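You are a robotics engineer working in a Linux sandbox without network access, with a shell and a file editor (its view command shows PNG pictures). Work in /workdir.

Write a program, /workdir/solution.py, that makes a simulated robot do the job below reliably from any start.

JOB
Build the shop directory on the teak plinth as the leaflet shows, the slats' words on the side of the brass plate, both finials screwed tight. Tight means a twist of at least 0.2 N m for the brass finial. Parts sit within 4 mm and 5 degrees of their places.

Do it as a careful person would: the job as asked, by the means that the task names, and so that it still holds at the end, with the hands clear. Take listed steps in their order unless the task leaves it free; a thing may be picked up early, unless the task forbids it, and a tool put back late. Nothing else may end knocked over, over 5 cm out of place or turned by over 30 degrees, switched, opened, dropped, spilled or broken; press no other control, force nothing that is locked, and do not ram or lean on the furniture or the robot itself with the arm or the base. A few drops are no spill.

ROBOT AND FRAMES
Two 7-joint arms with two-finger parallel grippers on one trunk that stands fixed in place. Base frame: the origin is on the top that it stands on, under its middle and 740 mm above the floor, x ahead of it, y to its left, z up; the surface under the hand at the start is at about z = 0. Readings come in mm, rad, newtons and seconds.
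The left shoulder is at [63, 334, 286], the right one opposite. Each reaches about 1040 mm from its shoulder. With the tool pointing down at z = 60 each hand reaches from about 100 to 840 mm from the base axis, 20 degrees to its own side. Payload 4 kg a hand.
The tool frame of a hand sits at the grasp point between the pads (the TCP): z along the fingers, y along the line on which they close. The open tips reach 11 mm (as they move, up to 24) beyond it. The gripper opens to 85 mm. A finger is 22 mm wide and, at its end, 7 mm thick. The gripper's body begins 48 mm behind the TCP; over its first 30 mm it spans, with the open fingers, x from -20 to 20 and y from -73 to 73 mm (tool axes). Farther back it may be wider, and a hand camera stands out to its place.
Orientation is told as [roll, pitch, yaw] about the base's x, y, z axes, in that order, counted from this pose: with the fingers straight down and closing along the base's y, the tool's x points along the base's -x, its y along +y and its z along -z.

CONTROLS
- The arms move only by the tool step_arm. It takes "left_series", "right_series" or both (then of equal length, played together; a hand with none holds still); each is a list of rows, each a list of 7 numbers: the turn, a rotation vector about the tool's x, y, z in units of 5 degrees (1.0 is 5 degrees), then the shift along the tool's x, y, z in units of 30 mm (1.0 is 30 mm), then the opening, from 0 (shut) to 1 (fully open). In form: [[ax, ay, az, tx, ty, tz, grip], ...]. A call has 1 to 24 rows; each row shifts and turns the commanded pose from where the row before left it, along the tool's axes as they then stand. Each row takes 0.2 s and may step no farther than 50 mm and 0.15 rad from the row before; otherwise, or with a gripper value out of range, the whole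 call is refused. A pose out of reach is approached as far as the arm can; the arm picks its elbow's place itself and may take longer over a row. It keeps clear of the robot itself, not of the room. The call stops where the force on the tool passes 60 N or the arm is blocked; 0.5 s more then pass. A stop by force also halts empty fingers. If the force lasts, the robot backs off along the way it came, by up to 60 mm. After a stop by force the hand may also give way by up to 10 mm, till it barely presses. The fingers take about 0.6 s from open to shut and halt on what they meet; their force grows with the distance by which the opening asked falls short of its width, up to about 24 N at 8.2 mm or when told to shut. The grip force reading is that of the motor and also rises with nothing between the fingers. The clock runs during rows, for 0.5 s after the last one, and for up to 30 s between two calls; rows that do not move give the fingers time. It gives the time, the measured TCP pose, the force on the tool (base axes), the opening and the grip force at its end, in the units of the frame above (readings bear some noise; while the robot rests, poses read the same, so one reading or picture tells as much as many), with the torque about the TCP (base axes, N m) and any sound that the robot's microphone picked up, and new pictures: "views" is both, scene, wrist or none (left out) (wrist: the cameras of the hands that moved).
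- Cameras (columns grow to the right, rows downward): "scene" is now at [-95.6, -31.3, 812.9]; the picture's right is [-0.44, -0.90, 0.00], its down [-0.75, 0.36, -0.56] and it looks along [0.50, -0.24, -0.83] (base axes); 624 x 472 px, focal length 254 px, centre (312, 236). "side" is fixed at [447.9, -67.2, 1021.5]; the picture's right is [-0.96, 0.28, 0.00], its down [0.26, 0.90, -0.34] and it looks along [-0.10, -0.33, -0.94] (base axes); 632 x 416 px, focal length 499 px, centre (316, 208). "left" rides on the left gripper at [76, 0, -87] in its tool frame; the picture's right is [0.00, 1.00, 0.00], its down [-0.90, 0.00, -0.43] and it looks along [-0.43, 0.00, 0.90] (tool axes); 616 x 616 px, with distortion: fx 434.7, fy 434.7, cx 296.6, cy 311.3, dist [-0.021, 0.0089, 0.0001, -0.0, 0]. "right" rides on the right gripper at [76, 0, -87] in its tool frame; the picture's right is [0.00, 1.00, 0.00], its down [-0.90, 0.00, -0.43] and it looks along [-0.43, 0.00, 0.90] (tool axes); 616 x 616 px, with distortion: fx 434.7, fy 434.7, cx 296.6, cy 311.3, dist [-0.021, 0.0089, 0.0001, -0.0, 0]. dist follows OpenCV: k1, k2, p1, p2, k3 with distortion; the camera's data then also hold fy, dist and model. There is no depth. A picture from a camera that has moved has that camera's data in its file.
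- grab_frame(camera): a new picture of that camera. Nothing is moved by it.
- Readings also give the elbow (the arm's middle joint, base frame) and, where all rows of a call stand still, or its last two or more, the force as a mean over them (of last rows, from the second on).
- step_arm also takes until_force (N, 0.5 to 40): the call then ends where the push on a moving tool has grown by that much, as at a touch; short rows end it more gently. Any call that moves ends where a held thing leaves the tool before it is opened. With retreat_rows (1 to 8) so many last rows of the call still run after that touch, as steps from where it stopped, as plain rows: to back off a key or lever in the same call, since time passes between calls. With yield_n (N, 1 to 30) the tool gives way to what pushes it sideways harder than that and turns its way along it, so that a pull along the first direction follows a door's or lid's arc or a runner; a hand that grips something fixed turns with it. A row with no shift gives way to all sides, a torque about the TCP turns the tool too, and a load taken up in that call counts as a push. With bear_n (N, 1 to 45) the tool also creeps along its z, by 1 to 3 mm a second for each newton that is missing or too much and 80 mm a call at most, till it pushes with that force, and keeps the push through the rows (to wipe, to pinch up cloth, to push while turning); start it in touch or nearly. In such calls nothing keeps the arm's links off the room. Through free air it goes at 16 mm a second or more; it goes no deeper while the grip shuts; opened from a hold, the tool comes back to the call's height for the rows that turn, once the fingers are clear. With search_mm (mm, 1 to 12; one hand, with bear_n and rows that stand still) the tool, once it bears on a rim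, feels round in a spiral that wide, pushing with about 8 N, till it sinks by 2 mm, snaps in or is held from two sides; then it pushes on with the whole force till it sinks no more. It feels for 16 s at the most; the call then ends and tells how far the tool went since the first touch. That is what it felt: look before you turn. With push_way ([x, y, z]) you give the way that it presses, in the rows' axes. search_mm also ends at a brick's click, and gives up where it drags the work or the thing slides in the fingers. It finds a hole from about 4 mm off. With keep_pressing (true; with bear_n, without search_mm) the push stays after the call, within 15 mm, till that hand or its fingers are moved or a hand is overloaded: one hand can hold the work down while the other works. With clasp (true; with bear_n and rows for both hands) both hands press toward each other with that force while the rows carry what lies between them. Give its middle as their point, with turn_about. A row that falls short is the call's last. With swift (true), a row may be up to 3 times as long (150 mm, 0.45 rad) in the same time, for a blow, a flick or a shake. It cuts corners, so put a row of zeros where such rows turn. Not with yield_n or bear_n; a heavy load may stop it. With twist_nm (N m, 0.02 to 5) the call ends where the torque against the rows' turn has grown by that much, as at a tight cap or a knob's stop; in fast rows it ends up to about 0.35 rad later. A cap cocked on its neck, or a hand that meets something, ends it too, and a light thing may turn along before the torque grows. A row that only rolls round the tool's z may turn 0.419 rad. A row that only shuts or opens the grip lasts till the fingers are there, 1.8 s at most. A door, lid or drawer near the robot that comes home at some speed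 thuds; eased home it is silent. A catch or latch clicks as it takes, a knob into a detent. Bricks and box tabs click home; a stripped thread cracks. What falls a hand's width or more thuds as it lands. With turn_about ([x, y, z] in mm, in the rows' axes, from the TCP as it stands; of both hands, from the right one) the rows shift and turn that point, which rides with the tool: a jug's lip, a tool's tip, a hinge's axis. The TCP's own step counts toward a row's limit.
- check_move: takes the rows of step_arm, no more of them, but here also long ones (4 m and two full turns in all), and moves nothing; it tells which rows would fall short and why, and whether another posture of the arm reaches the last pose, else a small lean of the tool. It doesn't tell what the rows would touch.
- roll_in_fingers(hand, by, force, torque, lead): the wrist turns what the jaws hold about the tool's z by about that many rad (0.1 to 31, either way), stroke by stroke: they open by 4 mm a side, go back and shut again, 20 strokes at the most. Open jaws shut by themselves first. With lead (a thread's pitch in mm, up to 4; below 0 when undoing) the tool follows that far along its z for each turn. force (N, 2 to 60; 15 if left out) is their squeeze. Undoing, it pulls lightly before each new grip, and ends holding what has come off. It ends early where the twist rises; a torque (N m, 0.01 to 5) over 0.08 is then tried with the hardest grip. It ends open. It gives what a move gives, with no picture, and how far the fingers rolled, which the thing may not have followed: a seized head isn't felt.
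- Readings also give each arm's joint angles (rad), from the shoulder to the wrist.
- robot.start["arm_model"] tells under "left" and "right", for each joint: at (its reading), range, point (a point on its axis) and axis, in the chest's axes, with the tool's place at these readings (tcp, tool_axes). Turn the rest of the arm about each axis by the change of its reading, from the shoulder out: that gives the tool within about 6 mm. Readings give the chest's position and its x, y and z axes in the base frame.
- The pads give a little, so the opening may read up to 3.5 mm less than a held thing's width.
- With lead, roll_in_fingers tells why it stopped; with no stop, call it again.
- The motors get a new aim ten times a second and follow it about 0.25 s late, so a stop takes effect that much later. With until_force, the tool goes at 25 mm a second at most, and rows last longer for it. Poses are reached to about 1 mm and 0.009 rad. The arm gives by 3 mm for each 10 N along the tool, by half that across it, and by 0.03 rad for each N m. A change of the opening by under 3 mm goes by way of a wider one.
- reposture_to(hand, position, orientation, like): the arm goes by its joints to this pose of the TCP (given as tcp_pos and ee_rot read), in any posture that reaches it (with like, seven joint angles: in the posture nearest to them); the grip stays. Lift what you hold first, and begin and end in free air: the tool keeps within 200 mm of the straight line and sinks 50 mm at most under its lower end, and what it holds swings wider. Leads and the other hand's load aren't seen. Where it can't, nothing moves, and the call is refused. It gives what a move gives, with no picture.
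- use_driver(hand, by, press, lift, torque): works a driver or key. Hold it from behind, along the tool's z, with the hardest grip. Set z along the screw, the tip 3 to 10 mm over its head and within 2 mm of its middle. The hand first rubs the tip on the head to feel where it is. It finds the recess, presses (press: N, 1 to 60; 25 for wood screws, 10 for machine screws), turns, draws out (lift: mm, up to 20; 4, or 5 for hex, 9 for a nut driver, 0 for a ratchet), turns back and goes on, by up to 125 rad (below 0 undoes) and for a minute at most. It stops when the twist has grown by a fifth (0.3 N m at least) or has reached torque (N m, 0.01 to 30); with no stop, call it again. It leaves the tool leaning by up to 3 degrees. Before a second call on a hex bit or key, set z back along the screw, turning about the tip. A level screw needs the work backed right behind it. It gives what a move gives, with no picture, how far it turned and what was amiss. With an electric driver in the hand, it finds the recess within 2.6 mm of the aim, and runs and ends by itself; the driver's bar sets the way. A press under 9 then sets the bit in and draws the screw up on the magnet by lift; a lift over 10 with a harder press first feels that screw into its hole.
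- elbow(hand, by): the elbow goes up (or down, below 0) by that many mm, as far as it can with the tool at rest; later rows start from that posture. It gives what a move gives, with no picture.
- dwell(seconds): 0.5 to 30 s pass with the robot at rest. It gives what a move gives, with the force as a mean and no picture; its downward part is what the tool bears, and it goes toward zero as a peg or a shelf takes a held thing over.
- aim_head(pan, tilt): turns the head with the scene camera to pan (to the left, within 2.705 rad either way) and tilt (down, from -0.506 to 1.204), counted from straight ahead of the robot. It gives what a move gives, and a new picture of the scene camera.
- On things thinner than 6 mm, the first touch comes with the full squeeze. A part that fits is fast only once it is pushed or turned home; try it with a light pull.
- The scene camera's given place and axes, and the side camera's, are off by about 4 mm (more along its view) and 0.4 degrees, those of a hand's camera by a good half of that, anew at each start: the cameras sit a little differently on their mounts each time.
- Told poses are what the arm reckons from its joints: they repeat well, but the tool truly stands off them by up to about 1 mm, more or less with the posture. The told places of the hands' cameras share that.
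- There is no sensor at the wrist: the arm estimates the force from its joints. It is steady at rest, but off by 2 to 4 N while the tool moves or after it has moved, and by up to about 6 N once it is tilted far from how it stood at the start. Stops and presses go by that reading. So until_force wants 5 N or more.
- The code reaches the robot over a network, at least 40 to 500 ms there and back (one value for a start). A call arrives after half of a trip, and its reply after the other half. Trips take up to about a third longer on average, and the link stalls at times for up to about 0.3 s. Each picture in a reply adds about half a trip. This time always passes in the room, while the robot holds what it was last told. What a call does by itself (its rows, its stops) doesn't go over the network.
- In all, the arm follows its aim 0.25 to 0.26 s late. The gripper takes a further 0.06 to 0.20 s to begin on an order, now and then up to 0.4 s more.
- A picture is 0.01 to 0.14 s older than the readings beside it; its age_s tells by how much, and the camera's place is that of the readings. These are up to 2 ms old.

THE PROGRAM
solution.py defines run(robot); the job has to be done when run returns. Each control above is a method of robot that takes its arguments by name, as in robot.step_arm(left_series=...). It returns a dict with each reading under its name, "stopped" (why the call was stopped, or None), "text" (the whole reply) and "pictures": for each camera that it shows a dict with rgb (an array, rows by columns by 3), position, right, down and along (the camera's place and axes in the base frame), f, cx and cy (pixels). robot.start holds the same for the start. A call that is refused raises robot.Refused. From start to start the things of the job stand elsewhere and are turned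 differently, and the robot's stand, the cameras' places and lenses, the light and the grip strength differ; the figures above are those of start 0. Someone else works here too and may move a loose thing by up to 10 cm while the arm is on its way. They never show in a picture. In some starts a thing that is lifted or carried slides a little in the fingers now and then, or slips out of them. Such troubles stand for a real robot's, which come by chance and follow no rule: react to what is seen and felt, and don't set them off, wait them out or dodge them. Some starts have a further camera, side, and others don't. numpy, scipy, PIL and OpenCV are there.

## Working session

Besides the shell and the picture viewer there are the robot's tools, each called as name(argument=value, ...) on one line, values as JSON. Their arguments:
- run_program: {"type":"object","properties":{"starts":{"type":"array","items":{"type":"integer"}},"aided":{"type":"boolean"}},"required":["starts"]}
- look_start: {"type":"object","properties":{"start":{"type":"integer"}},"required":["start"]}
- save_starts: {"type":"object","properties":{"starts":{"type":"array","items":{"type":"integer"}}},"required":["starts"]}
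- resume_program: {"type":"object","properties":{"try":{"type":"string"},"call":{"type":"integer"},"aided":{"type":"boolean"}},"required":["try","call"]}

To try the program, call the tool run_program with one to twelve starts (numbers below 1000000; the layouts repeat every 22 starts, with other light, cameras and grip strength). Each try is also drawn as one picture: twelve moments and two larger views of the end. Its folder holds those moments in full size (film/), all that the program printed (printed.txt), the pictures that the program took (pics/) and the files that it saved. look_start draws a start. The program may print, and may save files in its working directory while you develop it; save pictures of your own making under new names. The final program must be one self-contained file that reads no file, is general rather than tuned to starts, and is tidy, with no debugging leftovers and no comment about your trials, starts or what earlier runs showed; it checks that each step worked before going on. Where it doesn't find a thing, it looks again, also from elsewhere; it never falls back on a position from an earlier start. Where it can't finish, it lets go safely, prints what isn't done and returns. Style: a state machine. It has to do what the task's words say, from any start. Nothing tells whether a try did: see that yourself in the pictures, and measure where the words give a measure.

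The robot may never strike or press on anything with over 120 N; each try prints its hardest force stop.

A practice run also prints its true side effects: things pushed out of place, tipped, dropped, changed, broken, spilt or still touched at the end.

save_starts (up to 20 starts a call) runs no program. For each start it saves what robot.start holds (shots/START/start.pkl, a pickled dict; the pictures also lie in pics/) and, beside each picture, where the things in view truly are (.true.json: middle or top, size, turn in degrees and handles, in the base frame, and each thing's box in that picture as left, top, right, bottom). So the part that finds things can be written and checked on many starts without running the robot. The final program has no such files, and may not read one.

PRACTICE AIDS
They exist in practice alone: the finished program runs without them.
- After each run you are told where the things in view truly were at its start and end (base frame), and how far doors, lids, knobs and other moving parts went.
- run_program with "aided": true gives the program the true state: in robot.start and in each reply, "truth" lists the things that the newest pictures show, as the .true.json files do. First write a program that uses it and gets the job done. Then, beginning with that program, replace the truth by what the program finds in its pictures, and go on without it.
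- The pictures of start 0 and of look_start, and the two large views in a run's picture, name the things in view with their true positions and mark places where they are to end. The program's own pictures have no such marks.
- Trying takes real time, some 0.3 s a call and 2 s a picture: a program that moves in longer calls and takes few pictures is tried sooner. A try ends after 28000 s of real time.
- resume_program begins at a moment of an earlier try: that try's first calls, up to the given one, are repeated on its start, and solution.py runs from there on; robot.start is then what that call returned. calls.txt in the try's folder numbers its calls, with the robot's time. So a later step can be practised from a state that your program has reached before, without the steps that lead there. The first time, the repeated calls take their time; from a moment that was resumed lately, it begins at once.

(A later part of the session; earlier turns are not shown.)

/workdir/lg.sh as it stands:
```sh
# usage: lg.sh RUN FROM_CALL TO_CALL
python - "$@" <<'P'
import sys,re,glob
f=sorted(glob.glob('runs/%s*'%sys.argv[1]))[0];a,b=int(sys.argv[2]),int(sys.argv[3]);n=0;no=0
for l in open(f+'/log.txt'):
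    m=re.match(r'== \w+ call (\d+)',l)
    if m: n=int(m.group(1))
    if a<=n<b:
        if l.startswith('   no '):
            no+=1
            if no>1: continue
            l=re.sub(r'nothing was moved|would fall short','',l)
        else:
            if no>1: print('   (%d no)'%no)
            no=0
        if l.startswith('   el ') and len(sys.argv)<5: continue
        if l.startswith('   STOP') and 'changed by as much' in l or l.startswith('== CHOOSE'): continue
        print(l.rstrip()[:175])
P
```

```bash
cd /workdir && cat src/a_geom.py src/b_view.py
```

```text
import contextlib
import copy
import enum
import functools
import itertools
import math

import cv2
import numpy as np
from scipy.ndimage import maximum_filter1d
from scipy.spatial.distance import cdist
from scipy.spatial.transform import Rotation

# ---------------------------------------------------------------- geometry

UP = np.array([0.0, 0.0, 1.0])
TOOL_DOWN = np.diag([-1.0, 1.0, -1.0])


def vec(*values):
    return np.array(values, float)


def norm(v):
    return float(np.linalg.norm(v))


def unit(v):
    return np.asarray(v, float) / norm(v)


def wrap(angle, period=2 * math.pi):
    return (angle + period / 2) % period - period / 2


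def heading(v):
    return math.atan2(v[1], v[0])


def direction(yaw):
    return vec(math.cos(yaw), math.sin(yaw), 0)


def at_height(point, z):
    return vec(point[0], point[1], z)


def angle_between(a, b):
    return math.acos(max(-1.0, min(1.0, float(np.dot(a, b)) / (norm(a) * norm(b)))))


def hexagons(spacing, rings):
    """The origin and rings of evenly spaced level points around it, the nearest first."""
    steps = [(a, b) for a, b in itertools.product(range(-rings, rings + 1), repeat=2) if abs(a + b) <= rings]
    points = [spacing * (a * direction(0) + b * direction(math.pi / 3)) for a, b in steps]
    return sorted(points, key=lambda point: (round(norm(point), 3), heading(point)))


def turn(rotvec):
    return cv2.Rodrigues(np.array(rotvec, float))[0]


def turn_onto(a, b):
    """The smallest turn that lays the direction a along b."""
    axis = np.cross(a, b)
    if norm(axis) < 1e-6:
        axis = np.cross(a, np.roll(a, 1) * [1, 2, 3])
    return turn(unit(axis) * angle_between(a, b))


def rotvec_of(matrix):
    return Rotation.from_matrix(matrix).as_rotvec()


class Pose:
    """A rigid frame: origin p in mm and axes R as columns."""

    def __init__(self, p=(0, 0, 0), R=None):
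        self.p = np.array(p, float)
        self.R = np.eye(3) if R is None else np.array(R, float)

    @staticmethod
    def upright(p, yaw):
        return Pose(p, turn(UP * yaw))

    def __matmul__(self, other):
        if isinstance(other, Pose):
            return Pose(self.p + self.R @ other.p, self.R @ other.R)
        return np.asarray(other, float) @ self.R.T + self.p

    def inverse(self):
        return Pose(-self.R.T @ self.p, self.R.T)

    def shifted(self, by):
        return Pose(self.p + by, self.R)

    def nudged(self, step):
        """Moved by a shift (mm) and a rotation vector, both along its own axes."""
        return self @ Pose(step[:3], turn(step[3:]))

    def turned(self, rotvec, about):
        """Turned by a rotation vector about a point, both in the parent frame."""
        R = turn(rotvec)
        return Pose(about + R @ (self.p - about), R @ self.R)

    def toward(self, other, share):
        return Pose(self.p + share * (other.p - self.p), turn(share * rotvec_of(other.R @ self.R.T)) @ self.R)

    def backed(self, by):
        """Drawn back along its own z."""
        return self.shifted(-by * self.R[:, 2])

    def angle_to(self, other):
        return math.acos(max(-1.0, min(1.0, (np.sum(self.R * other.R) - 1) / 2)))

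    @property
    def top(self):
        """The one of its six axis directions that points most nearly up."""
        axis = np.abs(self.R[2]).argmax()
        return np.eye(3)[axis] * np.sign(self.R[2, axis])

    @property
    def tilt(self):
        return angle_between(self.R @ self.top, UP)

    def levelled(self):
        return Pose(self.p, turn_onto(self.R @ self.top, UP) @ self.R)

    @property
    def yaw(self):
        return heading(self.R[:, 0])

    @property
    def lean(self):
        """For a tool: how far its fingers point from straight down."""
        return angle_between(self.R[:, 2], -UP)


def tool_down(p, side, lean=0.0):
    """A tool pose with the fingers down and the camera toward the heading side.

    A positive lean swings the wrist away from the camera, which then looks more steeply down.
    """
    return Pose(p, turn(UP * (side + math.pi)) @ TOOL_DOWN @ turn([0, lean, 0]))


# ---------------------------------------------------------------- pictures

CAMERA_TILT = math.asin(0.4304)
CAMERA_MOUNT = Pose([76, 0, -87], np.array([
    [0, 1, 0],
    [-math.cos(CAMERA_TILT), 0, -math.sin(CAMERA_TILT)],
    [-math.sin(CAMERA_TILT), 0, math.cos(CAMERA_TILT)]]).T)

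TABLE_HUE = vec(0.31, -0.32)


def above(value, edge, blur=0.03):
    return np.clip((value - edge) / (2 * blur) + 0.5, 0, 1)


def hue_and_level(rgb):
    """The logarithms of red and blue against green, and of green itself."""
    level = np.log(cv2.GaussianBlur(rgb, (0, 0), 0.9) + 4)
    return level[..., [0, 2]] - level[..., 1:2], level[..., 1]


def commonest_hue(hues, guess, reach):
    bins = np.arange(-reach, reach + 0.005, 0.01)
    counts = cv2.GaussianBlur(np.histogram2d(*(hues - guess).T, (bins, bins))[0], (0, 0), 1.5)
    if counts.sum() <= 0.08 * len(hues):
        return guess
    return guess + bins[list(np.unravel_index(counts.argmax(), counts.shape))] + 0.005


def tint(hue, free):
    """How the colour of the light drifts over a picture, followed along the smooth table from where its hue is 0."""
    small, shown = (cv2.resize(np.float32(image), None, fx=0.25, fy=0.25, interpolation=cv2.INTER_AREA)
                    for image in (hue, free))
    smooth = (np.linalg.norm(cv2.morphologyEx(small, cv2.MORPH_GRADIENT, np.ones((3, 3))), axis=2) < 0.07) * shown
    drift = np.zeros_like(small)
    for _ in range(20):
        alike = np.linalg.norm(small - drift, axis=2) < 0.03
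        table = cv2.morphologyEx(smooth * alike, cv2.MORPH_OPEN, np.ones((3, 3)))
        sums = np.dstack([small * table[..., None], table])
        sums = cv2.GaussianBlur(sums, (0, 0), 4) + 0.1 * cv2.blur(sums, (61, 61))
        drift = np.clip(sums[..., :2] / (sums[..., 2:] + 0.002), -0.12, 0.12)
    return cv2.resize(drift, hue.shape[1::-1])


def colour_maps(rgb, free, table_hue):
    """How much each pixel looks like each colour, from 0 to 1. The table serves as the grey card."""
    hue, level = hue_and_level(rgb)
    hue = hue - commonest_hue(hue[free > 0], table_hue, 0.04)
    hue = hue - tint(hue, free)
    bare = 1 - above(np.linalg.norm(hue, axis=2), 0.06, 0.015)
    light = level - np.median(level[bare * free >= min(0.5, (bare * free).max())])
    red, blue = hue[..., 0] + TABLE_HUE[0], hue[..., 1] + TABLE_HUE[1]
    grey = 1 - above(np.hypot(red - 0.02, blue), 0.15)
    maps = {
        "bare": bare,
        "grey": grey,
        "white": grey * above(light, 0.1, 0.2),
        "black": grey * (1 - above(light, 0.35, 0.1)),
        "red": above(red, 0.36) * above(blue, -0.2),
        "yellow": above(-blue, 0.45) * (1 - above(red, 0.3)),
        "green": above(-red, 0.1) * (1 - above(blue, 0.0)),
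        "blue": above(blue, 0.13) * (1 - above(red, 0.05)),
        "brass": above(-blue - 0.6 * red, 0.38, 0.05) * above(red, 0.05),
        "teak": np.maximum(above(blue, -0.27) * above(-blue, 0.04) * above(red, 0.16) * (1 - above(red, 0.38)),
                           above(red, 0.42) * above(-blue, 0.25) * above(-light, 0.4, 0.1)),
        "pine": above(-hue[..., 0], 0.04, 0.015) * above(hue[..., 0], -0.14) * (1 - above(abs(hue[..., 1]), 0.12)),
        "light": light,
    }
    return {name: np.asarray(image, np.float32) for name, image in maps.items()}


class View:
    """A picture with its camera. A hand camera's view also knows the tool's pose."""

    def __init__(self, picture, mount=None, opening=None, table_hue=TABLE_HUE):
        self.table_hue = table_hue
        self.rgb = np.asarray(picture["rgb"], np.float32)[..., :3]
        axes = np.array([picture["right"], picture["down"], picture["along"]], float).T
        self.camera = Pose(picture["position"], turn(rotvec_of(axes)))
        self.focal = vec(picture["f"], picture.get("fy", picture["f"]))
        self.centre = vec(picture["cx"], picture["cy"])
        self.dist = np.array(picture.get("dist", np.zeros(5)), float)
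        self.tone = cv2.GaussianBlur(np.log(self.rgb + 20), (0, 0), 0.6)
        self.free = np.ones(self.rgb.shape[:2], np.float32)
        if mount is not None:
            self.tool = self.camera @ CAMERA_MOUNT.inverse()
            self.camera = self.tool @ mount
            if opening is not None:
                for corners in finger_hulls(opening):
                    self.hide(self.tool @ corners)

    def maps(self):
        return colour_maps(self.rgb, self.free, self.table_hue)

    def from_tool(self):
        """The same view with the tool's frame in place of the room's."""
        view = copy.copy(self)
        view.camera = self.tool.inverse() @ self.camera
        return view

    def project(self, points):
        local = (np.asarray(points, float) - self.camera.p) @ self.camera.R
        xy = local[..., :2] / np.maximum(local[..., 2:], 1e-3)
        r2 = np.minimum((xy ** 2).sum(-1, keepdims=True), 4.0)
        return self.centre + self.focal * xy * (1 + self.dist[0] * r2 + self.dist[1] * r2 ** 2)

    def ray(self, pixel):
        bent = (np.asarray(pixel, float) - self.centre) / self.focal
        xy = bent
        for _ in range(3):
            r2 = xy @ xy
            xy = bent / (1 + self.dist[0] * r2 + self.dist[1] * r2 ** 2)
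        return unit(self.camera.R @ [xy[0], xy[1], 1])

    def on_level(self, pixel, z):
        ray = self.ray(pixel)
        return self.camera.p + ray * (z - self.camera.p[2]) / ray[2]

    def hide(self, corners):
        """Leaves out of all measurements what a convex body covers."""
        pixels = np.clip(self.project(corners), -5000, 5000).astype(np.int32)
        cv2.fillConvexPoly(self.free, cv2.convexHull(pixels), 0.0)

    def sample(self, image, pixels):
        pixels = np.clip(pixels, -5000, 5000).astype(np.float32)
        grid = pixels.reshape(-1, pixels.shape[-2], 2)
        values = cv2.remap(image, grid[..., 0], grid[..., 1], cv2.INTER_LINEAR)
        return values.reshape(pixels.shape[:-1] + image.shape[2:])

    def read(self, colour, points):
        """A colour map's values at points in the room, and which of these are in sight."""
        pixels = self.project(points)
        return self.sample(self.maps[colour], pixels), self.sample(self.free, pixels) > 0.99


class Edges:
    """Straight edges of a part, cut into pieces of a few points each."""

    POINTS = 6

    def __init__(self, segments, piece=8.0, dark=0):
        """Each segment is (start, end), followed by the normals of the faces that may show it.

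        With dark = 1 the picture is known to get darker along the last normal, with -1 lighter.
        """
        points, along, faces = [], [], []
        for start, end, *normals in segments:
            start, end = np.array(start, float), np.array(end, float)
            count = max(1, round(norm(end - start) / piece))
            share = (np.arange(count * self.POINTS) + 0.5) / (count * self.POINTS)
            points.append((start + share[:, None] * (end - start)).reshape(count, self.POINTS, 3))
            along += [unit(end - start)] * count
            faces += [[normals[0], normals[-1]] if normals else np.zeros((2, 3))] * count
        self.points = np.concatenate(points)
        self.along = np.array(along)
        self.faces = np.array(faces, float)
        self.darker = dark * self.faces[:, 1]

    def __add__(self, other):
        both = copy.copy(self)
        for name in ("points", "along", "faces", "darker"):
            setattr(both, name, np.concatenate([getattr(self, name), getattr(other, name)]))
        return both

    def facing(self, eye):
        sight = eye - self.points.mean(1)
        sight /= np.linalg.norm(sight, axis=1, keepdims=True)
        return (np.einsum("nkj,nj->nk", self.faces, sight).max(1) > 0.03) | ~self.faces.any((1, 2))


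def edge_profiles(view, edges, pose, reach):
    """For each piece in sight: its index, its normal in the picture and the contrast along that."""
    points = pose @ edges.points
    pixels = view.project(points)
    along, darker = (view.project(points.mean(1) + 0.1 * way @ pose.R.T) - view.project(points.mean(1))
                     for way in (edges.along, edges.darker))
    normal = along[:, ::-1] * [1, -1] / (np.linalg.norm(along, axis=1, keepdims=True) + 1e-9)
    shown = (view.sample(view.free, pixels).min(1) > 0.99) & edges.facing(pose.inverse() @ view.camera.p)
    index = np.flatnonzero(shown)
    offsets = np.arange(-2 * round(reach) - 4, 2 * round(reach) + 5) / 2
    if not len(index):
        return index, normal[index], offsets[2:-2], np.zeros((0, len(offsets) - 4))
    probes = pixels[index, :, None] + normal[index, None, None] * offsets[:, None]
    profile = view.sample(view.tone, probes).mean(1)
    usable = view.sample(view.free, probes).min(1) > 0.99
    step = profile[:, 4:] - profile[:, :-4]
    right_way = np.sign((darker * normal).sum(1))[index, None] * step.sum(2) <= 0
    contrast = np.linalg.norm(step, axis=2) * (usable[:, 4:] & usable[:, :-4] & right_way)
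    return index, normal[index], offsets[2:-2], contrast


def edge_score(views, edges, pose, reach=1):
    """How well the pictures bear out the edges at a pose, from 0 to 1."""
    contrast = np.concatenate([edge_profiles(view, edges, pose, reach)[3].max(1, initial=0) for view in views])
    return float(np.tanh(contrast / 0.25).sum() / max(len(contrast), 4))


def fit_edges(views, edges, pose, sigma, reaches=(6, 4, 2, 2), faint=0.04):
    """Pulls a pose onto the edges in the pictures.

    sigma tells how far each of the six freedoms (along the part's axes) may go; 0 locks it.
    Returns the pose and the share of the pieces in sight that lie on an edge.
    """
    sigma = np.array(sigma, float)
    loose = np.flatnonzero(sigma)
    basis = np.eye(6)[:, loose] * sigma[loose]
    state = np.zeros(len(loose))
    middles = edges.points.mean(1)
    share = 0.0
    for reach in reaches:
        current = pose.nudged(basis @ state)
        slopes, gaps, weights = [], [], []
        for view in views:
            index, normal, offsets, contrast = edge_profiles(view, edges, current, reach)
            if not len(index):
                continue
            inner = contrast[:, 1:-1]
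            peaks = (inner >= contrast[:, :-2]) & (inner >= contrast[:, 2:])
            appeal = np.sqrt(inner) * peaks * np.exp(-0.5 * (offsets[1:-1] / reach) ** 2)
            best = appeal.argmax(1) + 1
            before, top, after = (contrast[np.arange(len(index)), best + k] for k in (-1, 0, 1))
            found = (appeal.max(1) > 0) & (top > faint)
            gaps.append(offsets[best] + 0.25 * (after - before) / (2 * top - before - after + 1e-6) * found)
            weights.append(found * np.tanh(top / (4 * faint)))
            here = view.project(current @ middles[index])
            slopes.append(np.stack([
                ((view.project(pose.nudged(basis @ (state + 0.01 * e)) @ middles[index]) - here)
                 * normal).sum(1) / 0.01 for e in np.eye(len(loose))], 1))
        if not gaps:
            return pose, 0.0
        slopes, gaps, weights = np.concatenate(slopes), np.concatenate(gaps), np.concatenate(weights)
        step = np.zeros(len(loose))
        for scale in np.geomspace(reach, max(0.5, reach / 6), 8):
            trust = weights / (1 + ((gaps - slopes @ step) / scale) ** 2) ** 2 / 0.5 ** 2
            step = np.linalg.solve(slopes.T @ (slopes * trust[:, None]) + np.eye(len(loose)),
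                                   slopes.T @ (trust * gaps) - state)
        state += step
        share = float(((np.abs(gaps - slopes @ step) < 1.0) & (weights > 0)).mean())
    return pose.nudged(basis @ state), share
```

```bash
cd /workdir && cat src/c_hand.py src/d_find.py dbg.py dev.py mkres.py
```

```text
# ---------------------------------------------------------------- the gripper as its camera sees it

FULL_OPENING = 85.2


def box(xs, ys, zs):
    return np.array(list(itertools.product(xs, ys, zs)), float)


def tip_reach(opening):
    """How far the fingertips stand beyond the TCP."""
    return float(np.interp(opening, [0, 22, 45, 65, FULL_OPENING], [24, 23.8, 21.8, 17.8, 10.6]))


def finger_hulls(opening):
    """Convex bodies, in the tool frame, that cover the gripper with a small margin."""
    tip, gap = tip_reach(opening), opening / 2
    hulls = [box([-22, 22], [-40, 40], [-48, -80])]
    for side in (-1, 1):
        hulls.append(box([-12, 12], [side * (gap - 0.8), side * (gap + 8)], [tip + 0.5, tip - 40]))
        hulls.append(box([-9, 9], [side * (gap + 6), side * (gap + 15)], [tip - 4, tip - 45]))
        hulls.append(np.vstack([box([-20, 20], [side * (gap + 1), side * (gap + 30)], [tip - 38]),
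                                box([-20, 20], [side * 3, side * 75], [-75])]))
    return hulls


def pad_edges():
    """The edges of the fully open pads, in the tool frame."""
    segments = []
    for side in (-1, 1):
        face, rubber, back = (side * (FULL_OPENING / 2 + depth) for depth in (0, 1.37, 6.48))
        segments += [((7, face, 10.64), (-7, face, 10.64)),
                     ((-11, face, 4), (-11, face, -19)),
                     ((11, back, 3), (11, back, -25)),
                     ((11, rubber, 6), (11, rubber, -25)),
                     ((8.43, rubber, 10.64), (8.43, back - side * 0.5, 10.64)),
                     ((11, rubber + side * 0.6, -26.9), (11, back - side * 0.5, -26.9))]
    return Edges(segments, 4)


def find_mount(picture):
    """The camera's true place on its hand, from a picture of the open pads, or None."""
    view, pads = View(picture, CAMERA_MOUNT), pad_edges()
    shifts = itertools.product(np.arange(-7.5, 8, 1.5), np.arange(-6, 6.5, 1.0), np.arange(-10, 11, 2.0))
    guesses = sorted((view.tool.nudged(vec(*shift, 0, 0, 0)) for shift in shifts),
                     key=lambda tool: -edge_score([view], pads, tool, 1.5))
    fits = [fit_edges([view], pads, tool, [3, 3, 3, 0.004, 0.004, 0.004], (5, 3, 2, 2, 2))
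            for tool in guesses[:8]]
    tool, share = max(fits, key=lambda fit: fit[1])
    return tool.inverse() @ view.camera if share > 0.85 else None


def find_table_hue(pictures, mount):
    """The hue of the table in front of the trunk, as this camera renders it."""
    spots = box(np.arange(120, 450, 6), np.arange(-480, 0, 6), [0])
    hues = []
    for picture in pictures:
        view = View(picture, mount, FULL_OPENING)
        pixels = view.project(spots)
        hues.append(view.sample(hue_and_level(view.rgb)[0], pixels)[view.sample(view.free, pixels) > 0.99])
    return commonest_hue(np.concatenate(hues), TABLE_HUE, 0.6)


@functools.lru_cache(maxsize=None)
def hand_points(opening):
    """Points on the hand and wrist, in the tool frame, for judging clearances."""
    tip, gap = tip_reach(opening), opening / 2
    points = []
    for side in (-1, 1):
        points += [box([-9, 0, 9], [side * gap, side * (gap + 7)], [tip]),
                   box([-11, 0, 11], [side * gap, side * (gap + 7)], [tip - 5, tip - 14]),
                   box([-11, 11], [side * gap, side * (gap + 15)], [tip - 24, tip - 36]),
                   box([-20, 0, 20], [side * (gap + 10), side * (gap + 28)], [tip - 48]),
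                   box([-20, 0, 20], [side * 12, side * 38, side * max(63, gap + 31)], [-48, -75])]
    points += [box([-51, -35], [-20, 0, 20], [-82, -118]),
               box([62, 80, 98], [-22, 0, 22], [-82, -113]),
               box([87], [-45, 0, 45], [-135, -162])]
    points += [[vec(0, 0, -height) + 46 * direction(k * math.pi / 4) for k in range(8)]
               for height in range(115, 370, 50)]
    return np.vstack(points)


# ---------------------------------------------------------------- finding things by their colour


def level_grid(centre, radius, cell, z):
    steps = np.arange(-round(radius / cell), round(radius / cell) + 1) * cell
    return np.stack(np.meshgrid(centre[0] + steps, centre[1] + steps, [z]), -1)[:, :, 0]


def plan_view(views, colour, grid):
    """A colour's mean over the views at each point of the grid."""
    total, count = np.zeros((2, *grid.shape[:-1]), np.float32)
    for view in views:
        value, shown = view.read(colour, grid)
        total += value * shown
        count += shown
    return total / np.maximum(count, 1)


def find_patches(views, colour, length, width, z, centre, radius, allowed, count=3):
    """The places and headings on a level where a rectangle of that colour stands out best."""
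    cell, border = (5.0, 15.0) if width > 50 else (2.5, 10.0)
    grid = level_grid(centre, radius + length / 2 + border, cell, z)
    image = plan_view(views, colour, grid)
    size, middle = image.shape, (len(image) - 1) / 2
    along, across, strip = (2 * round(side / cell / 2 - 0.4) + 1 for side in (length, width, border))
    best, headings = np.full(size, -1, np.float32), np.zeros(size)
    for yaw in np.arange(0, math.pi, min(0.5, 1.1 * min(width, 25) / length)) if length > width else (0, 0.5, 1):
        spin = cv2.getRotationMatrix2D((middle, middle), math.degrees(yaw), 1)
        level = cv2.warpAffine(image, spin, size)
        sides, ends = cv2.blur(level, (along, strip)), cv2.blur(level, (strip, across))
        score = cv2.blur(level, (along, across)) - 0.4 * sum(
            np.roll(sides, s * ((across + strip) // 2 + 2), 0) + np.roll(ends, s * ((along + strip) // 2 + 2), 1)
            for s in (-1, 1))
        score = cv2.warpAffine(score, spin, size, flags=cv2.WARP_INVERSE_MAP)
        headings[score > best] = yaw
        best = np.maximum(best, score)
    best[~allowed(grid) | (np.linalg.norm((grid - centre)[..., :2], axis=2) > radius)] = -1
    patches = []
    for _ in range(count):
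        row, column = np.unravel_index(best.argmax(), size)
        if best[row, column] > 0.12:
            patches.append((grid[row, column], headings[row, column]))
        cv2.circle(best, (int(column), int(row)), round(max(0.2 * length, 20) / cell), -1, -1)
    return patches


def cover(view, thing, pose, rim_width=0):
    """The pixels that a thing would cover, as masks of those sure and those allowed to show its colour.

    With rim_width the second mask is a rim around the thing. Also returns the masks' window in the picture.
    """
    sure, whole = ([np.clip(view.project(points), -2000, 2000) for points in bodies]
                   for bodies in (thing.lit(pose), thing.bodies(pose)))
    pixels = np.vstack(whole)
    low = np.clip(pixels.min(0) - 2 * rim_width - 1, 0, view.free.shape[::-1]).astype(int)
    high = np.clip(pixels.max(0) + 2 * rim_width + 2, 0, view.free.shape[::-1]).astype(int)
    window = np.s_[low[1]:high[1], low[0]:high[0]]
    masks = np.zeros((2, *view.free[window].shape), np.uint8)
    if masks.size:
        for mask, outlines in zip(masks, (sure, whole)):
            for outline in outlines:
                cv2.fillConvexPoly(mask, cv2.convexHull(np.round((outline - low) * 16).astype(np.int32)), 1, shift=4)
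        if rim_width:
            inner = cv2.dilate(masks[1], np.ones((3, 3), np.uint8), iterations=rim_width)
            masks[1] = cv2.dilate(inner, np.ones((3, 3), np.uint8), iterations=rim_width) - inner
    return masks * view.free[window], window


def evidence(views, thing, pose):
    """Pixels of the right colour that the thing would cover, less those that should have it and do not."""
    total = 0.0
    for view in views:
        (sure, allowed), window = cover(view, thing, pose)
        colour = view.maps[thing.colour][window]
        total += float((sure * (0.7 * colour - 0.4) + 0.3 * allowed * colour).sum())
    return total


def likeness(views, thing, pose):
    """The share of the thing that shows its colour, less the share of its surroundings that does."""
    coloured, area = np.zeros(2), np.full(2, 30.0)
    for view in views:
        masks, window = cover(view, thing, pose, 4)
        coloured += (masks * view.maps[thing.colour][window]).sum((1, 2))
        area += masks.sum((1, 2))
    return float(coloured / area @ [1, -1])


def climb(merit, pose, moves, rounds=7):
    """Shifts and turns a pose, by shrinking moves in the room's axes, to where its merit is highest."""
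    best, chance = merit(pose), np.random.default_rng(0)
    for scale in np.geomspace(1, 0.06, rounds):
        mixed = np.linalg.qr(chance.normal(size=(len(moves),) * 2))[0] @ moves
        for move in np.vstack([moves, mixed]) * scale:
            for sign in (1, -1):
                start = best
                for _ in range(6):
                    trial = pose.turned(sign * move[3:], pose.p).shifted(sign * move[:3])
                    score = merit(trial)
                    if score <= best:
                        break
                    pose, best = trial, score
                if best > start:
                    break
    return pose


def candidates(views, thing, centre, radius, room, rests=None):
    """The poses in which the thing might be resting, the likeliest first."""
    relief, found = room.relief(without=[thing]), []
    for attitude, floor in rests or thing.rests:
        length, width, lift = thing.patch(attitude)
        z = floor + thing.half_height(attitude) + lift
        allowed = lambda grid: room.could_rest(relief, grid, floor)
        for place, yaw in find_patches(views, thing.colour, length, width, z, centre, radius, allowed):
            pose = thing.resting(place, yaw, attitude, floor)
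            pose = climb(functools.partial(evidence, views, thing), pose, thing.moves(pose), 3)
            if not room.taken(thing, pose):
                found.append((likeness(views, thing, pose), pose))
    return [pose for score, pose in sorted(found, key=lambda entry: -entry[0]) if score > 0.12]

# ======== development harness (not part of the final program)
import pickle,time,traceback,builtins as _b
np.set_printoptions(precision=1,suppress=True,linewidth=200)
_log=open('log.txt','w')
def log(*a): _b.print(*a,file=_log,flush=True)
def print(*a):
    log('##',SPY.n,*a)
    if not str(a[0]).startswith('The ') or 'built' in str(a[0]): _b.print(SPY.n,*a)
def show(P): return 'None' if P is None else '%s y%.1f t%.1f %s'%(P.p,math.degrees(P.yaw),math.degrees(P.tilt),''.join('%s%s'%('+' if v>0 else '-',c) for v,c in zip(P.top,'xyz') if v))
class Spy:
    def __init__(s,robot):
        s.r=robot;s.start=robot.start;s.Refused=robot.Refused;s.n=0;s.T=[];s.last=robot.start;s.pics=0
    def __getattr__(s,k):
        f=getattr(s.r,k)
        def g(**a):
            s.n+=1
            try: r=f(**a)
            except s.Refused as e: log('   REFUSED',s.n,k,str(e)[:300]);raise
            if k=='check_move':
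                if 'would fall short' in r['text']: log('   no',s.n,r['text'][:170])
                return r
            s.last=r if "time_s" in r else s.last
            if k=='grab_frame': s.T=r.get('truth') or []
            else:
                for line in r['text'].split('\n'):
                    if not line.startswith(('time_s','left_','right_','left joints','right joints','chest','head','stopped in row','stops so far','hardest')): log('   TEXT',s.n,line[:160])
                for arm in JOB.arms:
                    if arm.side+'_series' in a or a.get('hand')==arm.side:
                        e=np.array(r[arm.side+'_elbow']);P=Pose(r[arm.side+'_tcp_pos'],Rotation.from_euler('xyz',r[arm.side+'_ee_rot']).as_matrix()@TOOL_DOWN)
                        w=unit(arm.wrist(P)-arm.shoulder);n=unit(np.cross(UP,w));d=e-arm.shoulder
                        log('   el',s.n,k[:4],arm.side,'tcp',np.round(P.p),'roll%.0f'%math.degrees(arm.roll(P)),'elbow',np.round(e),'swivel %.0f'%math.degrees(math.atan2(d@n,d@np.cross(w,n))),np.round(np.degrees(r[arm.side+'_joint angles'])))
                if r['stopped']: log('   STOP',s.n,r['stopped'][:90])
            return r
        return g
SAVED=[]
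def keep(v,**k):
    SAVED.append(dict(jpg=cv2.imencode('.png',v.rgb.astype(np.uint8))[1],cam=(v.camera.p,v.camera.R),tool=(v.tool.p,v.tool.R),focal=v.focal,centre=v.centre,dist=v.dist,table_hue=v.table_hue,n=SPY.n,truth=SPY.T,**k));v.id=len(SAVED)-1
    with open('views.pkl','ab') as f: pickle.dump(SAVED[-1],f)
    SAVED[-1]=None
def trace(cls,name,before=None,after=None):
    f=getattr(cls,name)
    def g(self,*a,**k):
        if before: before(self,*a,**k)
        r=f(self,*a,**k)
        if after: after(r,self,*a,**k)
        return r
    setattr(cls,name,g)
PP=lambda P:None if P is None else (P.p,P.R)
def _look(v,arm,*a):
    keep(v,side=arm.side,opening=arm.opening,load=arm.load and arm.load.name,held=PP(arm.held),state=JOB.state,part=JOB.part and JOB.part.name,things={t.name:PP(t.pose) for t in JOB.room.things})
    log('   view',v.id,'call',SPY.n,arm.side,arm.pose.p,'lean%.0f roll%.0f'%(math.degrees(arm.pose.lean),math.degrees(arm.roll(arm.pose))))
trace(Arm,'look',after=_look)
def snapshot(job):
    d=dict(things={t.name:(PP(t.pose),getattr(t,'fitted',0),getattr(t,'read',0),getattr(t,'handled',0),getattr(t,'tight',0)) for t in job.room.things},room={k:getattr(job.room,k) for k in('bound','claims','table','air')},
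      arms={a.side:dict(mount=PP(a.mount),hue=a.table_hue,grip=a.grip,load=a.load and a.load.name,held=PP(a.held),ho=a.held_opening,aim=PP(a.aim),shoulder=a.shoulder) for a in job.arms},part=job.part and job.part.name,n=SPY.n,state=job.state)
    d['room']['bound']=d['room']['bound'].astype(np.uint16)
    import zlib
    with open('snaps.pkl','ab') as f: pickle.dump(zlib.compress(pickle.dumps(d)),f)
for _s in State:
    if _s.name!='DONE':
        def _st(job,n=_s.name):
            if SPY.last['time_s']>TIME_CAP and n!='LEAVE': raise RuntimeError('time cap')
            job.state=n;log('== %s call %d t=%.0f cpu=%.0f %s'%(n,SPY.n,SPY.last['time_s'],time.process_time(),job.part.name if job.part else ''))
            if n in('LOCATE','RECOVER','FIND_PLINTH','REGRASP','PLAN'): snapshot(job)
        trace(Job,'on_'+_s.name.lower(),_st)
def _truth(P,th):
    p=P@(UP*11.5) if isinstance(th,Post) else P.p
    t=min([t for t in SPY.T if th.name.split()[-1] in t['name'] and 'holder' not in t['name']],key=lambda t:norm(np.array(t['centre'])-p),default=None)
    return '' if t is None else 'TRUE d%s y%.0f t%s'%(p-t['centre'],t['yaw'],t.get('tilt'))
trace(Workplace,'best_fit',after=lambda r,s,views,t,g:log('  fit',t.name,show(r[1]),'m%.2f'%r[0],'from',show(g),_truth(r[1],t)))
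trace(Workplace,'take_stock',after=lambda r,s,**k:[log('  stock',t.name,show(t.pose)) for t in s.room.things])
trace(Workplace,'survey',lambda s:log('  SURVEY'))
trace(Workplace,'pick',lambda s,a,p,g:log('  pick',a.side,p.name,'grasp',g.p,'lean%.0f'%math.degrees((p.pose@g).lean)),lambda r,s,a,p,g:log('  picked',SPY.n,a.opening))
trace(Workplace,'put_down',lambda s,a,P:log('  put',a.side,show(P),'lean%.0f'%math.degrees(a.carrying(P).lean)))
trace(Arm,'push',after=lambda r,a,g,**k:log('   push',SPY.n,a.pose.p,'short %.1f'%r,'F',np.array(SPY.last[a.side+'_contact_force']),_off(a)))
def _ml(s,v): s._h=s.right.held
trace(Job,'measure_load',_ml,lambda r,s,v:log('   load share %.2f'%r,'d',(s._h.inverse()@s.right.held).p,np.degrees(rotvec_of(s._h.R.T@s.right.held.R))))
trace(Slat,'read_words',after=lambda r,s,v:log('   read',s.name,s.read,show(s.pose)))
trace(Arm,'roll_screw',after=lambda r,a,*k:log('   rolled',SPY.n,a.pose.p,a.opening,np.array(SPY.last['right_wrist_torque'])))
trace(Job,'measure_frame',after=lambda r,s,v,p,e:log('   frame d',s.plinth.pose.R.T@(r.p-s.plinth.pose.p)))
trace(Job,'measure_socket',after=lambda r,s,v,p:log('   plinth',show(s.plinth.pose),'socket d',np.round((s.plinth.pose.inverse()@r).p,2)))
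def _peck(s,touch,under,m,d): s._pk=(touch,s.right.held@(-UP*under));log('   peck touch',touch.p)
trace(Job,'peck',_peck,lambda r,s,*a:(log('   pecked',r),setattr(s,'_pk',None)))
def _off(a):
    if getattr(JOB,'_pk',None):
        t,p=JOB._pk;d=(a.pose@p-t@p);c=unit(at_height(t.R[:,0],0));return 'foot cam%.2f side%.2f dz%.1f'%(d@c,d@np.cross(UP,c),d[2])
    return ''
trace(Arm,'steer',after=lambda r,a,g,p:log('   steered',SPY.n,_off(a)))
trace(Stud,'find',after=lambda r,s,v,g:log('   stud',r and (g.inverse()@r).p))
trace(Workplace,'nudge',lambda s,p:log('  NUDGE?'),lambda r,s,p:log('  nudged',r,show(p.pose)))
trace(Arm,'hop',after=lambda r,a,g,rel:log('   hop',SPY.n,a.side,r,g.p,'lean%.0f'%math.degrees(g.lean)))
trace(Workplace,'draw_back',lambda s,a:log('  DRAW BACK',a.side))
trace(Workplace,'start_afresh',lambda s,a:log('  AFRESH',a.side))
def restore(job,d):
    P=lambda x:None if x is None else Pose(*x)
    by={t.name:t for t in job.room.things}
    for k,(p,f,r,*e) in d['things'].items(): by[k].pose,by[k].fitted,by[k].read,by[k].handled,by[k].tight=P(p),f,r,*(e or (1,0))
    for k,v in d['room'].items(): setattr(job.room,k,v)
    job.room.bound=job.room.bound.astype(np.float32)
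    if 'explained' in d['room']: job.room.claims={'old':d['room']['explained']}
    for a in job.arms:
        e=d['arms'][a.side];a.mount,a.table_hue,a.grip,a.load,a.held,a.held_opening,a.aim,a.shoulder=P(e['mount']),e['hue'],e['grip'],by.get(e['load']),P(e['held']),e['ho'],P(e['aim']),e['shoulder']
    job.part=by.get(d['part']);job.stock_taken=True;SPY.n=d['n']
RESUME=None
TIME_CAP=2300
def experiment(job): pass
def run(robot):
    global SPY,JOB
    if RESUME and 'arm_model' not in robot.start: robot.start.update({'arm_model':{s:{'point':[0,[0,0,0]]} for s in('left','right')}})
    SPY=Spy(robot);JOB=Job(SPY);JOB.state=''
    try:
        if RESUME and robot.start['time_s']>0:
            import zlib,base64
            d=pickle.loads(zlib.decompress(base64.b64decode(RESUME)));restore(JOB,d)
            JOB.on_take_stock=lambda:experiment(JOB) or State[d['state']]
        JOB.run()
    except Exception:
        log(traceback.format_exc());_b.print(traceback.format_exc()[-600:])
    log('END call',SPY.n,'t',SPY.last['time_s'],'cpu',time.process_time())
import glob,pickle,re,zlib,sys,time
for f in sorted(glob.glob('src/*.py')): exec(compile((open('src/a_geom.py').read().split('# ---')[0] if 0 else '')+open(f).read(),f,'exec'))
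from mont import mont
D=math.radians
np.set_printoptions(precision=2,suppress=True,linewidth=170)
def stream(f):
    with open(f,'rb') as h:
        while True:
            try: yield pickle.load(h)
            except EOFError: return
PO=lambda x:None if x is None else Pose(*x)
def mk(d):
    v=View.__new__(View);v.rgb=(cv2.imdecode(d['jpg'],1) if 'jpg' in d else d['rgb']).astype(np.float32);v.camera=Pose(*d['cam']);v.tool=Pose(*d['tool']);v.focal=d['focal'];v.centre=d['centre'];v.dist=d['dist']
    v.table_hue=d.get('table_hue',TABLE_HUE);v.tone=cv2.GaussianBlur(np.log(v.rgb+20),(0,0),0.6);v.free=np.ones(v.rgb.shape[:2],np.float32);v.x=d
    if 'free' in d: v.free=d['free'].astype(np.float32)
    else:
        for c in finger_hulls(d['opening']): v.hide(v.tool@c)
    v.things={k:PO(p) for k,p in d.get('things',{}).items()}
    return v
def R(run): return sorted(glob.glob('runs/%s*'%run))[0]
class Views:
    def __init__(s,run): s.d=list(stream(R(run)+'/views.pkl'))
    def __getitem__(s,i): return [mk(s.d[k]) for k in i] if isinstance(i,(list,tuple,range)) else mk(s.d[i])
    def where(s,**k): return [i for i,d in enumerate(s.d) if all((b in (d[a] or '')) if isinstance(b,str) else d[a]==b for a,b in k.items())]
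def snaps(run): return [pickle.loads(zlib.decompress(z)) for z in stream(R(run)+'/snaps.pkl')]
def bgr(v): return np.ascontiguousarray(v.rgb[...,::-1]).astype(np.uint8)
def draw(view,items,scale=1):
    im=bgr(view)
    if scale!=1: im=cv2.resize(im,None,fx=scale,fy=scale,interpolation=cv2.INTER_CUBIC)
    for E,P in items:
        pts=E.points[E.facing(P.inverse()@view.camera.p)][:,::2].reshape(-1,3) if isinstance(E,Edges) else E
        for uv in view.project(P@pts):
            x,y=np.round((uv+.5)*scale-.5).astype(int)
            if 0<=x<im.shape[1] and 0<=y<im.shape[0]: im[y,x]=(0,255,0)
    return im
def crop(v,items,p,half,scale):
    im=draw(v,items,scale);c=(np.clip(v.project(p),0,615)*scale).astype(int);h=int(half*scale)
    im=cv2.copyMakeBorder(im,h,h,h,h,0);return im[c[1]:c[1]+2*h,c[0]:c[0]+2*h].copy()
class FakeRobot:
    Refused=Trouble
    start=pickle.load(open('shots/0/start.pkl','rb'))
def job_of(d):
    job=Job(FakeRobot());by={t.name:t for t in job.room.things}
    for k,(p,f,r,*e) in d['things'].items(): by[k].pose,by[k].fitted,by[k].read,by[k].handled,by[k].tight=PO(p),f,r,*(e or (1,0))
    for k,v in d['room'].items(): setattr(job.room,k,v)
    job.room.bound=job.room.bound.astype(np.float32)
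    if 'explained' in d['room']: job.room.claims={'old':d['room']['explained']}
    for a in job.arms:
        e=d['arms'][a.side];a.mount,a.table_hue,a.grip,a.load,a.held,a.aim,a.shoulder=PO(e['mount']),e['hue'],e['grip'],by.get(e['load']),PO(e['held']),PO(e['aim']),e['shoulder'];a.pose=a.aim
    job.part=by.get(d['part']);job.by=by;return job
def show(P): return 'None' if P is None else '%s y%.1f t%.1f %s'%(np.round(P.p,1),math.degrees(P.yaw),math.degrees(P.tilt),''.join('%s%s'%('+' if v>0 else '-',c) for v,c in zip(P.top,'xyz') if v))
def mapimg(job):
    h=job.room.relief().layers[0];im=cv2.applyColorMap(np.clip(np.sqrt(h/300)*255,0,255).astype(np.uint8),cv2.COLORMAP_TURBO);im[h>1000]=90
    im[(cv2.resize(job.room.table.astype(np.uint8),None,fx=4,fy=4,interpolation=0)==0)&(h==0)]=200
    return np.ascontiguousarray(im[::-1])
cols=dict(bare=(60,60,60),pine=(120,170,170),teak=(30,70,150),white=(255,255,255),black=(120,0,120),red=(0,0,255),yellow=(0,255,255),green=(0,255,0),blue=(255,0,0),brass=(0,160,255))
def paint(v):
    im=np.zeros(v.rgb.shape,np.float32)
    for k,c in cols.items():
        m=v.maps[k][...,None];im=im*(1-m)+m*np.array(c)
    return im.astype(np.uint8)
# usage: mkres.py RUN CALL -> resume.py holding the last snapshot at or before CALL
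from dev import *
import base64
d=[d for d in snaps(sys.argv[1]) if d['n']<=int(sys.argv[2])][-1]
open('resume.py','w').write('RESUME=%r\n'%base64.b64encode(zlib.compress(pickle.dumps(d))).decode());print(R(sys.argv[1]),'call',d['n'],d['state'],d['part'])
```

```bash
cd /workdir && sh lg.sh 025_start62 0 90 | head -70; cat t55.py | head -60
```

```text
== TAKE_STOCK call 0 t=0 cpu=1
  SURVEY
   hop 1 left True [207.2  26.2 450. ] lean34
   view 0 call 2 left [207.3  26.5 449.9] lean34 roll-0
   hop 3 left True [159.9 219.4 470. ] lean0
   TEXT 4 right hand out of reach, approached as far as the arm can: row 1
   TEXT 10 right hand out of reach, approached as far as the arm can: row 1
   TEXT 18 right hand out of reach, approached as far as the arm can: row 1
   TEXT 26 right hand out of reach, approached as far as the arm can: row 1
   view 1 call 28 right [  34.1 -672.1  450.2] lean34 roll-0
   view 2 call 28 right [  34.1 -672.1  450.2] lean34 roll-0
   view 3 call 28 right [  34.1 -672.1  450.2] lean34 roll-0
   view 4 call 28 right [  34.1 -672.1  450.2] lean34 roll-0
   view 5 call 28 right [  34.1 -672.1  450.2] lean34 roll-0
  stock plinth [ 292.  -340.8   19.5] y136.5 t0.0 +z
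  stock slat rack [ 144.6 -123.5    8.5] y55.0 t0.0 +z
  stock post holder [ 505.7 -458.2   16. ] y150.7 t0.0 +z
  stock first post [ 536.5 -476.7  100. ] y61.0 t0.0 +z
  stock second post [ 467.6 -436.4  100. ] y57.3 t0.0 +z
  stock blue slat [ 130.2 -140.3   21. ] y145.6 t0.0 +z
  stock yellow slat [  83.2 -213.9   21. ] y146.0 t0.0 +z
  stock green slat [205.6 -39.9  21. ] y146.0 t0.0 +z
  stock white slat [ 154.3 -107.1   21. ] y146.2 t0.0 +z
  stock red slat [ 108.4 -179.    21. ] y145.2 t0.0 +z
  stock black slat [181.6 -74.9  21. ] y145.5 t0.0 +z
  stock top rail [ 419.5 -577.7    7. ] y120.9 t0.0 +z
  stock first finial [ 282.6 -554.1   12. ] y-6.3 t0.0 +z
  stock second finial [ 595.  -576.9   12. ] y23.0 t0.0 +z
== FIND_PLINTH call 31 t=50 cpu=6
   hop 32 left True [ 296.1 -271.2  234.9] lean9
   view 6 call 33 left [ 295.8 -271.5  235.3] lean9 roll154
   hop 35 left True [ 234.  -302.1  234.9] lean9
   view 7 call 36 left [ 233.6 -302.2  235.1] lean9 roll-136
  fit plinth [ 291.  -339.8   19.5] y134.3 t0.0 +z m0.77 from [ 292.  -340.8   19.5] y136.5 t0.0 +z TRUE d[ 1.  -0.8 -0.5] y-46 t0
## 36 Trouble: the brass plate does not show.
== RECOVER call 36 t=78 cpu=7
== FIND_PLINTH call 38 t=80 cpu=7
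   hop 40 left True [ 297.8 -270.4  234.9] lean9
   view 8 call 41 left [ 298.  -270.4  234.6] lean9 roll151
   hop 43 left True [ 234.6 -298.9  234.9] lean9
   view 9 call 44 left [ 234.5 -298.7  234.9] lean9 roll-138
  fit plinth [ 291.  -339.7   19.5] y134.3 t0.0 +z m0.77 from [ 291.  -339.8   19.5] y134.3 t0.0 +z TRUE d[ 1.  -0.7 -0.5] y-46 t0
## 44 Trouble: the brass plate does not show.
== RECOVER call 44 t=112 cpu=7
== FIND_PLINTH call 46 t=114 cpu=7
   hop 48 left True [ 297.9 -270.4  234.9] lean9
   view 10 call 49 left [ 297.7 -270.7  234.8] lean9 roll151
   hop 51 left True [ 234.6 -298.8  234.9] lean9
   view 11 call 52 left [ 234.6 -298.7  234.8] lean9 roll-139
  fit plinth [ 291.3 -340.    19.5] y134.3 t0.0 +z m0.77 from [ 291.  -339.7   19.5] y134.3 t0.0 +z TRUE d[ 1.3 -1.  -0.5] y-46 t0
## 52 Trouble: the brass plate does not show.
== RECOVER call 52 t=147 cpu=8
== FIND_PLINTH call 54 t=149 cpu=8
   hop 56 left True [ 298.1 -270.6  234.9] lean9
   view 12 call 57 left [ 298.2 -270.5  235.1] lean9 roll151
   hop 59 left True [ 234.8 -299.1  234.9] lean9
   view 13 call 60 left [ 234.4 -299.1  234.6] lean9 roll-138
  fit plinth [ 291.1 -339.8   19.5] y134.2 t0.0 +z m0.77 from [ 291.3 -340.    19.5] y134.3 t0.0 +z TRUE d[ 1.1 -0.8 -0.5] y-46 t0
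## 60 Trouble: the brass plate does not show.
== RECOVER call 60 t=182 cpu=8
== FIND_PLINTH call 62 t=184 cpu=8
   hop 64 left True [ 297.9 -270.4  234.9] lean9
   view 14 call 65 left [ 298.3 -270.5  235.4] lean9 roll151
   hop 67 left True [ 234.7 -298.8  234.9] lean9
   view 15 call 68 left [ 234.  -298.9  234.4] lean9 roll-138
  fit plinth [ 290.9 -339.7   19.5] y134.3 t0.0 +z m0.76 from [ 291.1 -339.8   19.5] y134.2 t0.0 +z TRUE d[ 0.9 -0.7 -0.5] y-46 t0
## 68 Trouble: the brass plate does not show.
== RECOVER call 68 t=216 cpu=9
== FIND_PLINTH call 70 t=218 cpu=9
   hop 72 left True [ 297.7 -270.3  234.9] lean9
from dev import *
C=[d for d in pickle.load(open('tmp/inhand.pkl','rb')) if 'slat' in d['load'] and not d['run'].startswith('017')]
END=Edges([((x,-2.2,z),(x,2.2,z),(x/75,0,0)) for x in(-75,75) for z in(-13,13)],1.5)
UPS=Edges(uprights(SLAT_SIZE),6)
def LONG(t,piece): return Edges([((-75,y*t/2,z),(75,y*t/2,z),(0,0,z/13)) for y in(-1,1) for z in(-13,13)],piece)
ALL=LONG(6,3)
def cand(views,held,P):
    seeds=[held]+[held.shifted(vec(x,0,0)) for x in(-9,-6,-3,3,6,9)]+[held.shifted(UP*z) for z in(4,8,12)]+[held.turned([0,-a,0],UP*17) for a in np.r_[0.06,np.arange(0.12,1.65,0.1)]]
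    fits=[]
    for s in seeds:
        p,sh=fit_edges(views,P['E'],s,P['sig'],(5,3,2,2))
        pad=(p@(held.inverse()@(UP*17)))-UP*17
        sc=edge_score(views,ALL,p)+P['we']*edge_score(views,END,p)-P['wx']*min(8,norm(pad))-P['ws']*min(.2,held.angle_to(p))
        fits.append((sc,p,sh))
    return max(fits,key=lambda f:f[0])[1:]
def ev(f,verbose=False):
    E=[];t0=time.time()
    for d in C:
        if 'v' not in d: d['v']=mk(d)
        v=d['v'];held=PO(d['held']);h,sh=f([v.from_tool()],held);P=v.tool@h;N=v.tool@held
        t=min([t for t in d['truth'] if t['name']=='name slat'],key=lambda t:norm(N.p-t['centre']))
        e=v.tool.R.T@(P.p-t['centre'])+vec(.73,0,.12);sw=-math.degrees(rotvec_of(h.R@held.R.T)[1]);es=sw-(t.get('tilt') or 0)
        E.append((e[0],e[2],es,sh))
        if verbose and (abs(e[0])>2 or abs(e[2])>3.5 or abs(es)>3 or sh<.7): print('  ',d['run'],d['i'],d['load'],'ex %.1f ez %.1f swing %.1f true %s share %.2f'%(e[0],e[2],sw,t.get('tilt'),sh))
    E=np.array(E);c=np.clip(E[:,:3],-8,8);print('mean',c.mean(0),'rms',np.sqrt((c**2).mean(0)),'bad',(abs(E[:,:3])>[2,3.5,3]).sum(0),len(E),'t %.2f'%((time.time()-t0)/len(E)),flush=True)
if __name__=='__main__':
    s=Slat('red')
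    print('nominal');ev(lambda v,h:(h,1))
    print('old');ev(s.in_hand)
    for piece,sz in((3,.3),(12,.3),(25,.5)):
        P=dict(E=LONG(6,piece)+END+UPS,sig=(1.5,.3,sz,.004,.02,.004),we=1,wx=.015,ws=.5);print(piece,sz);ev(lambda v,h:cand(v,h,P),piece==12)
```

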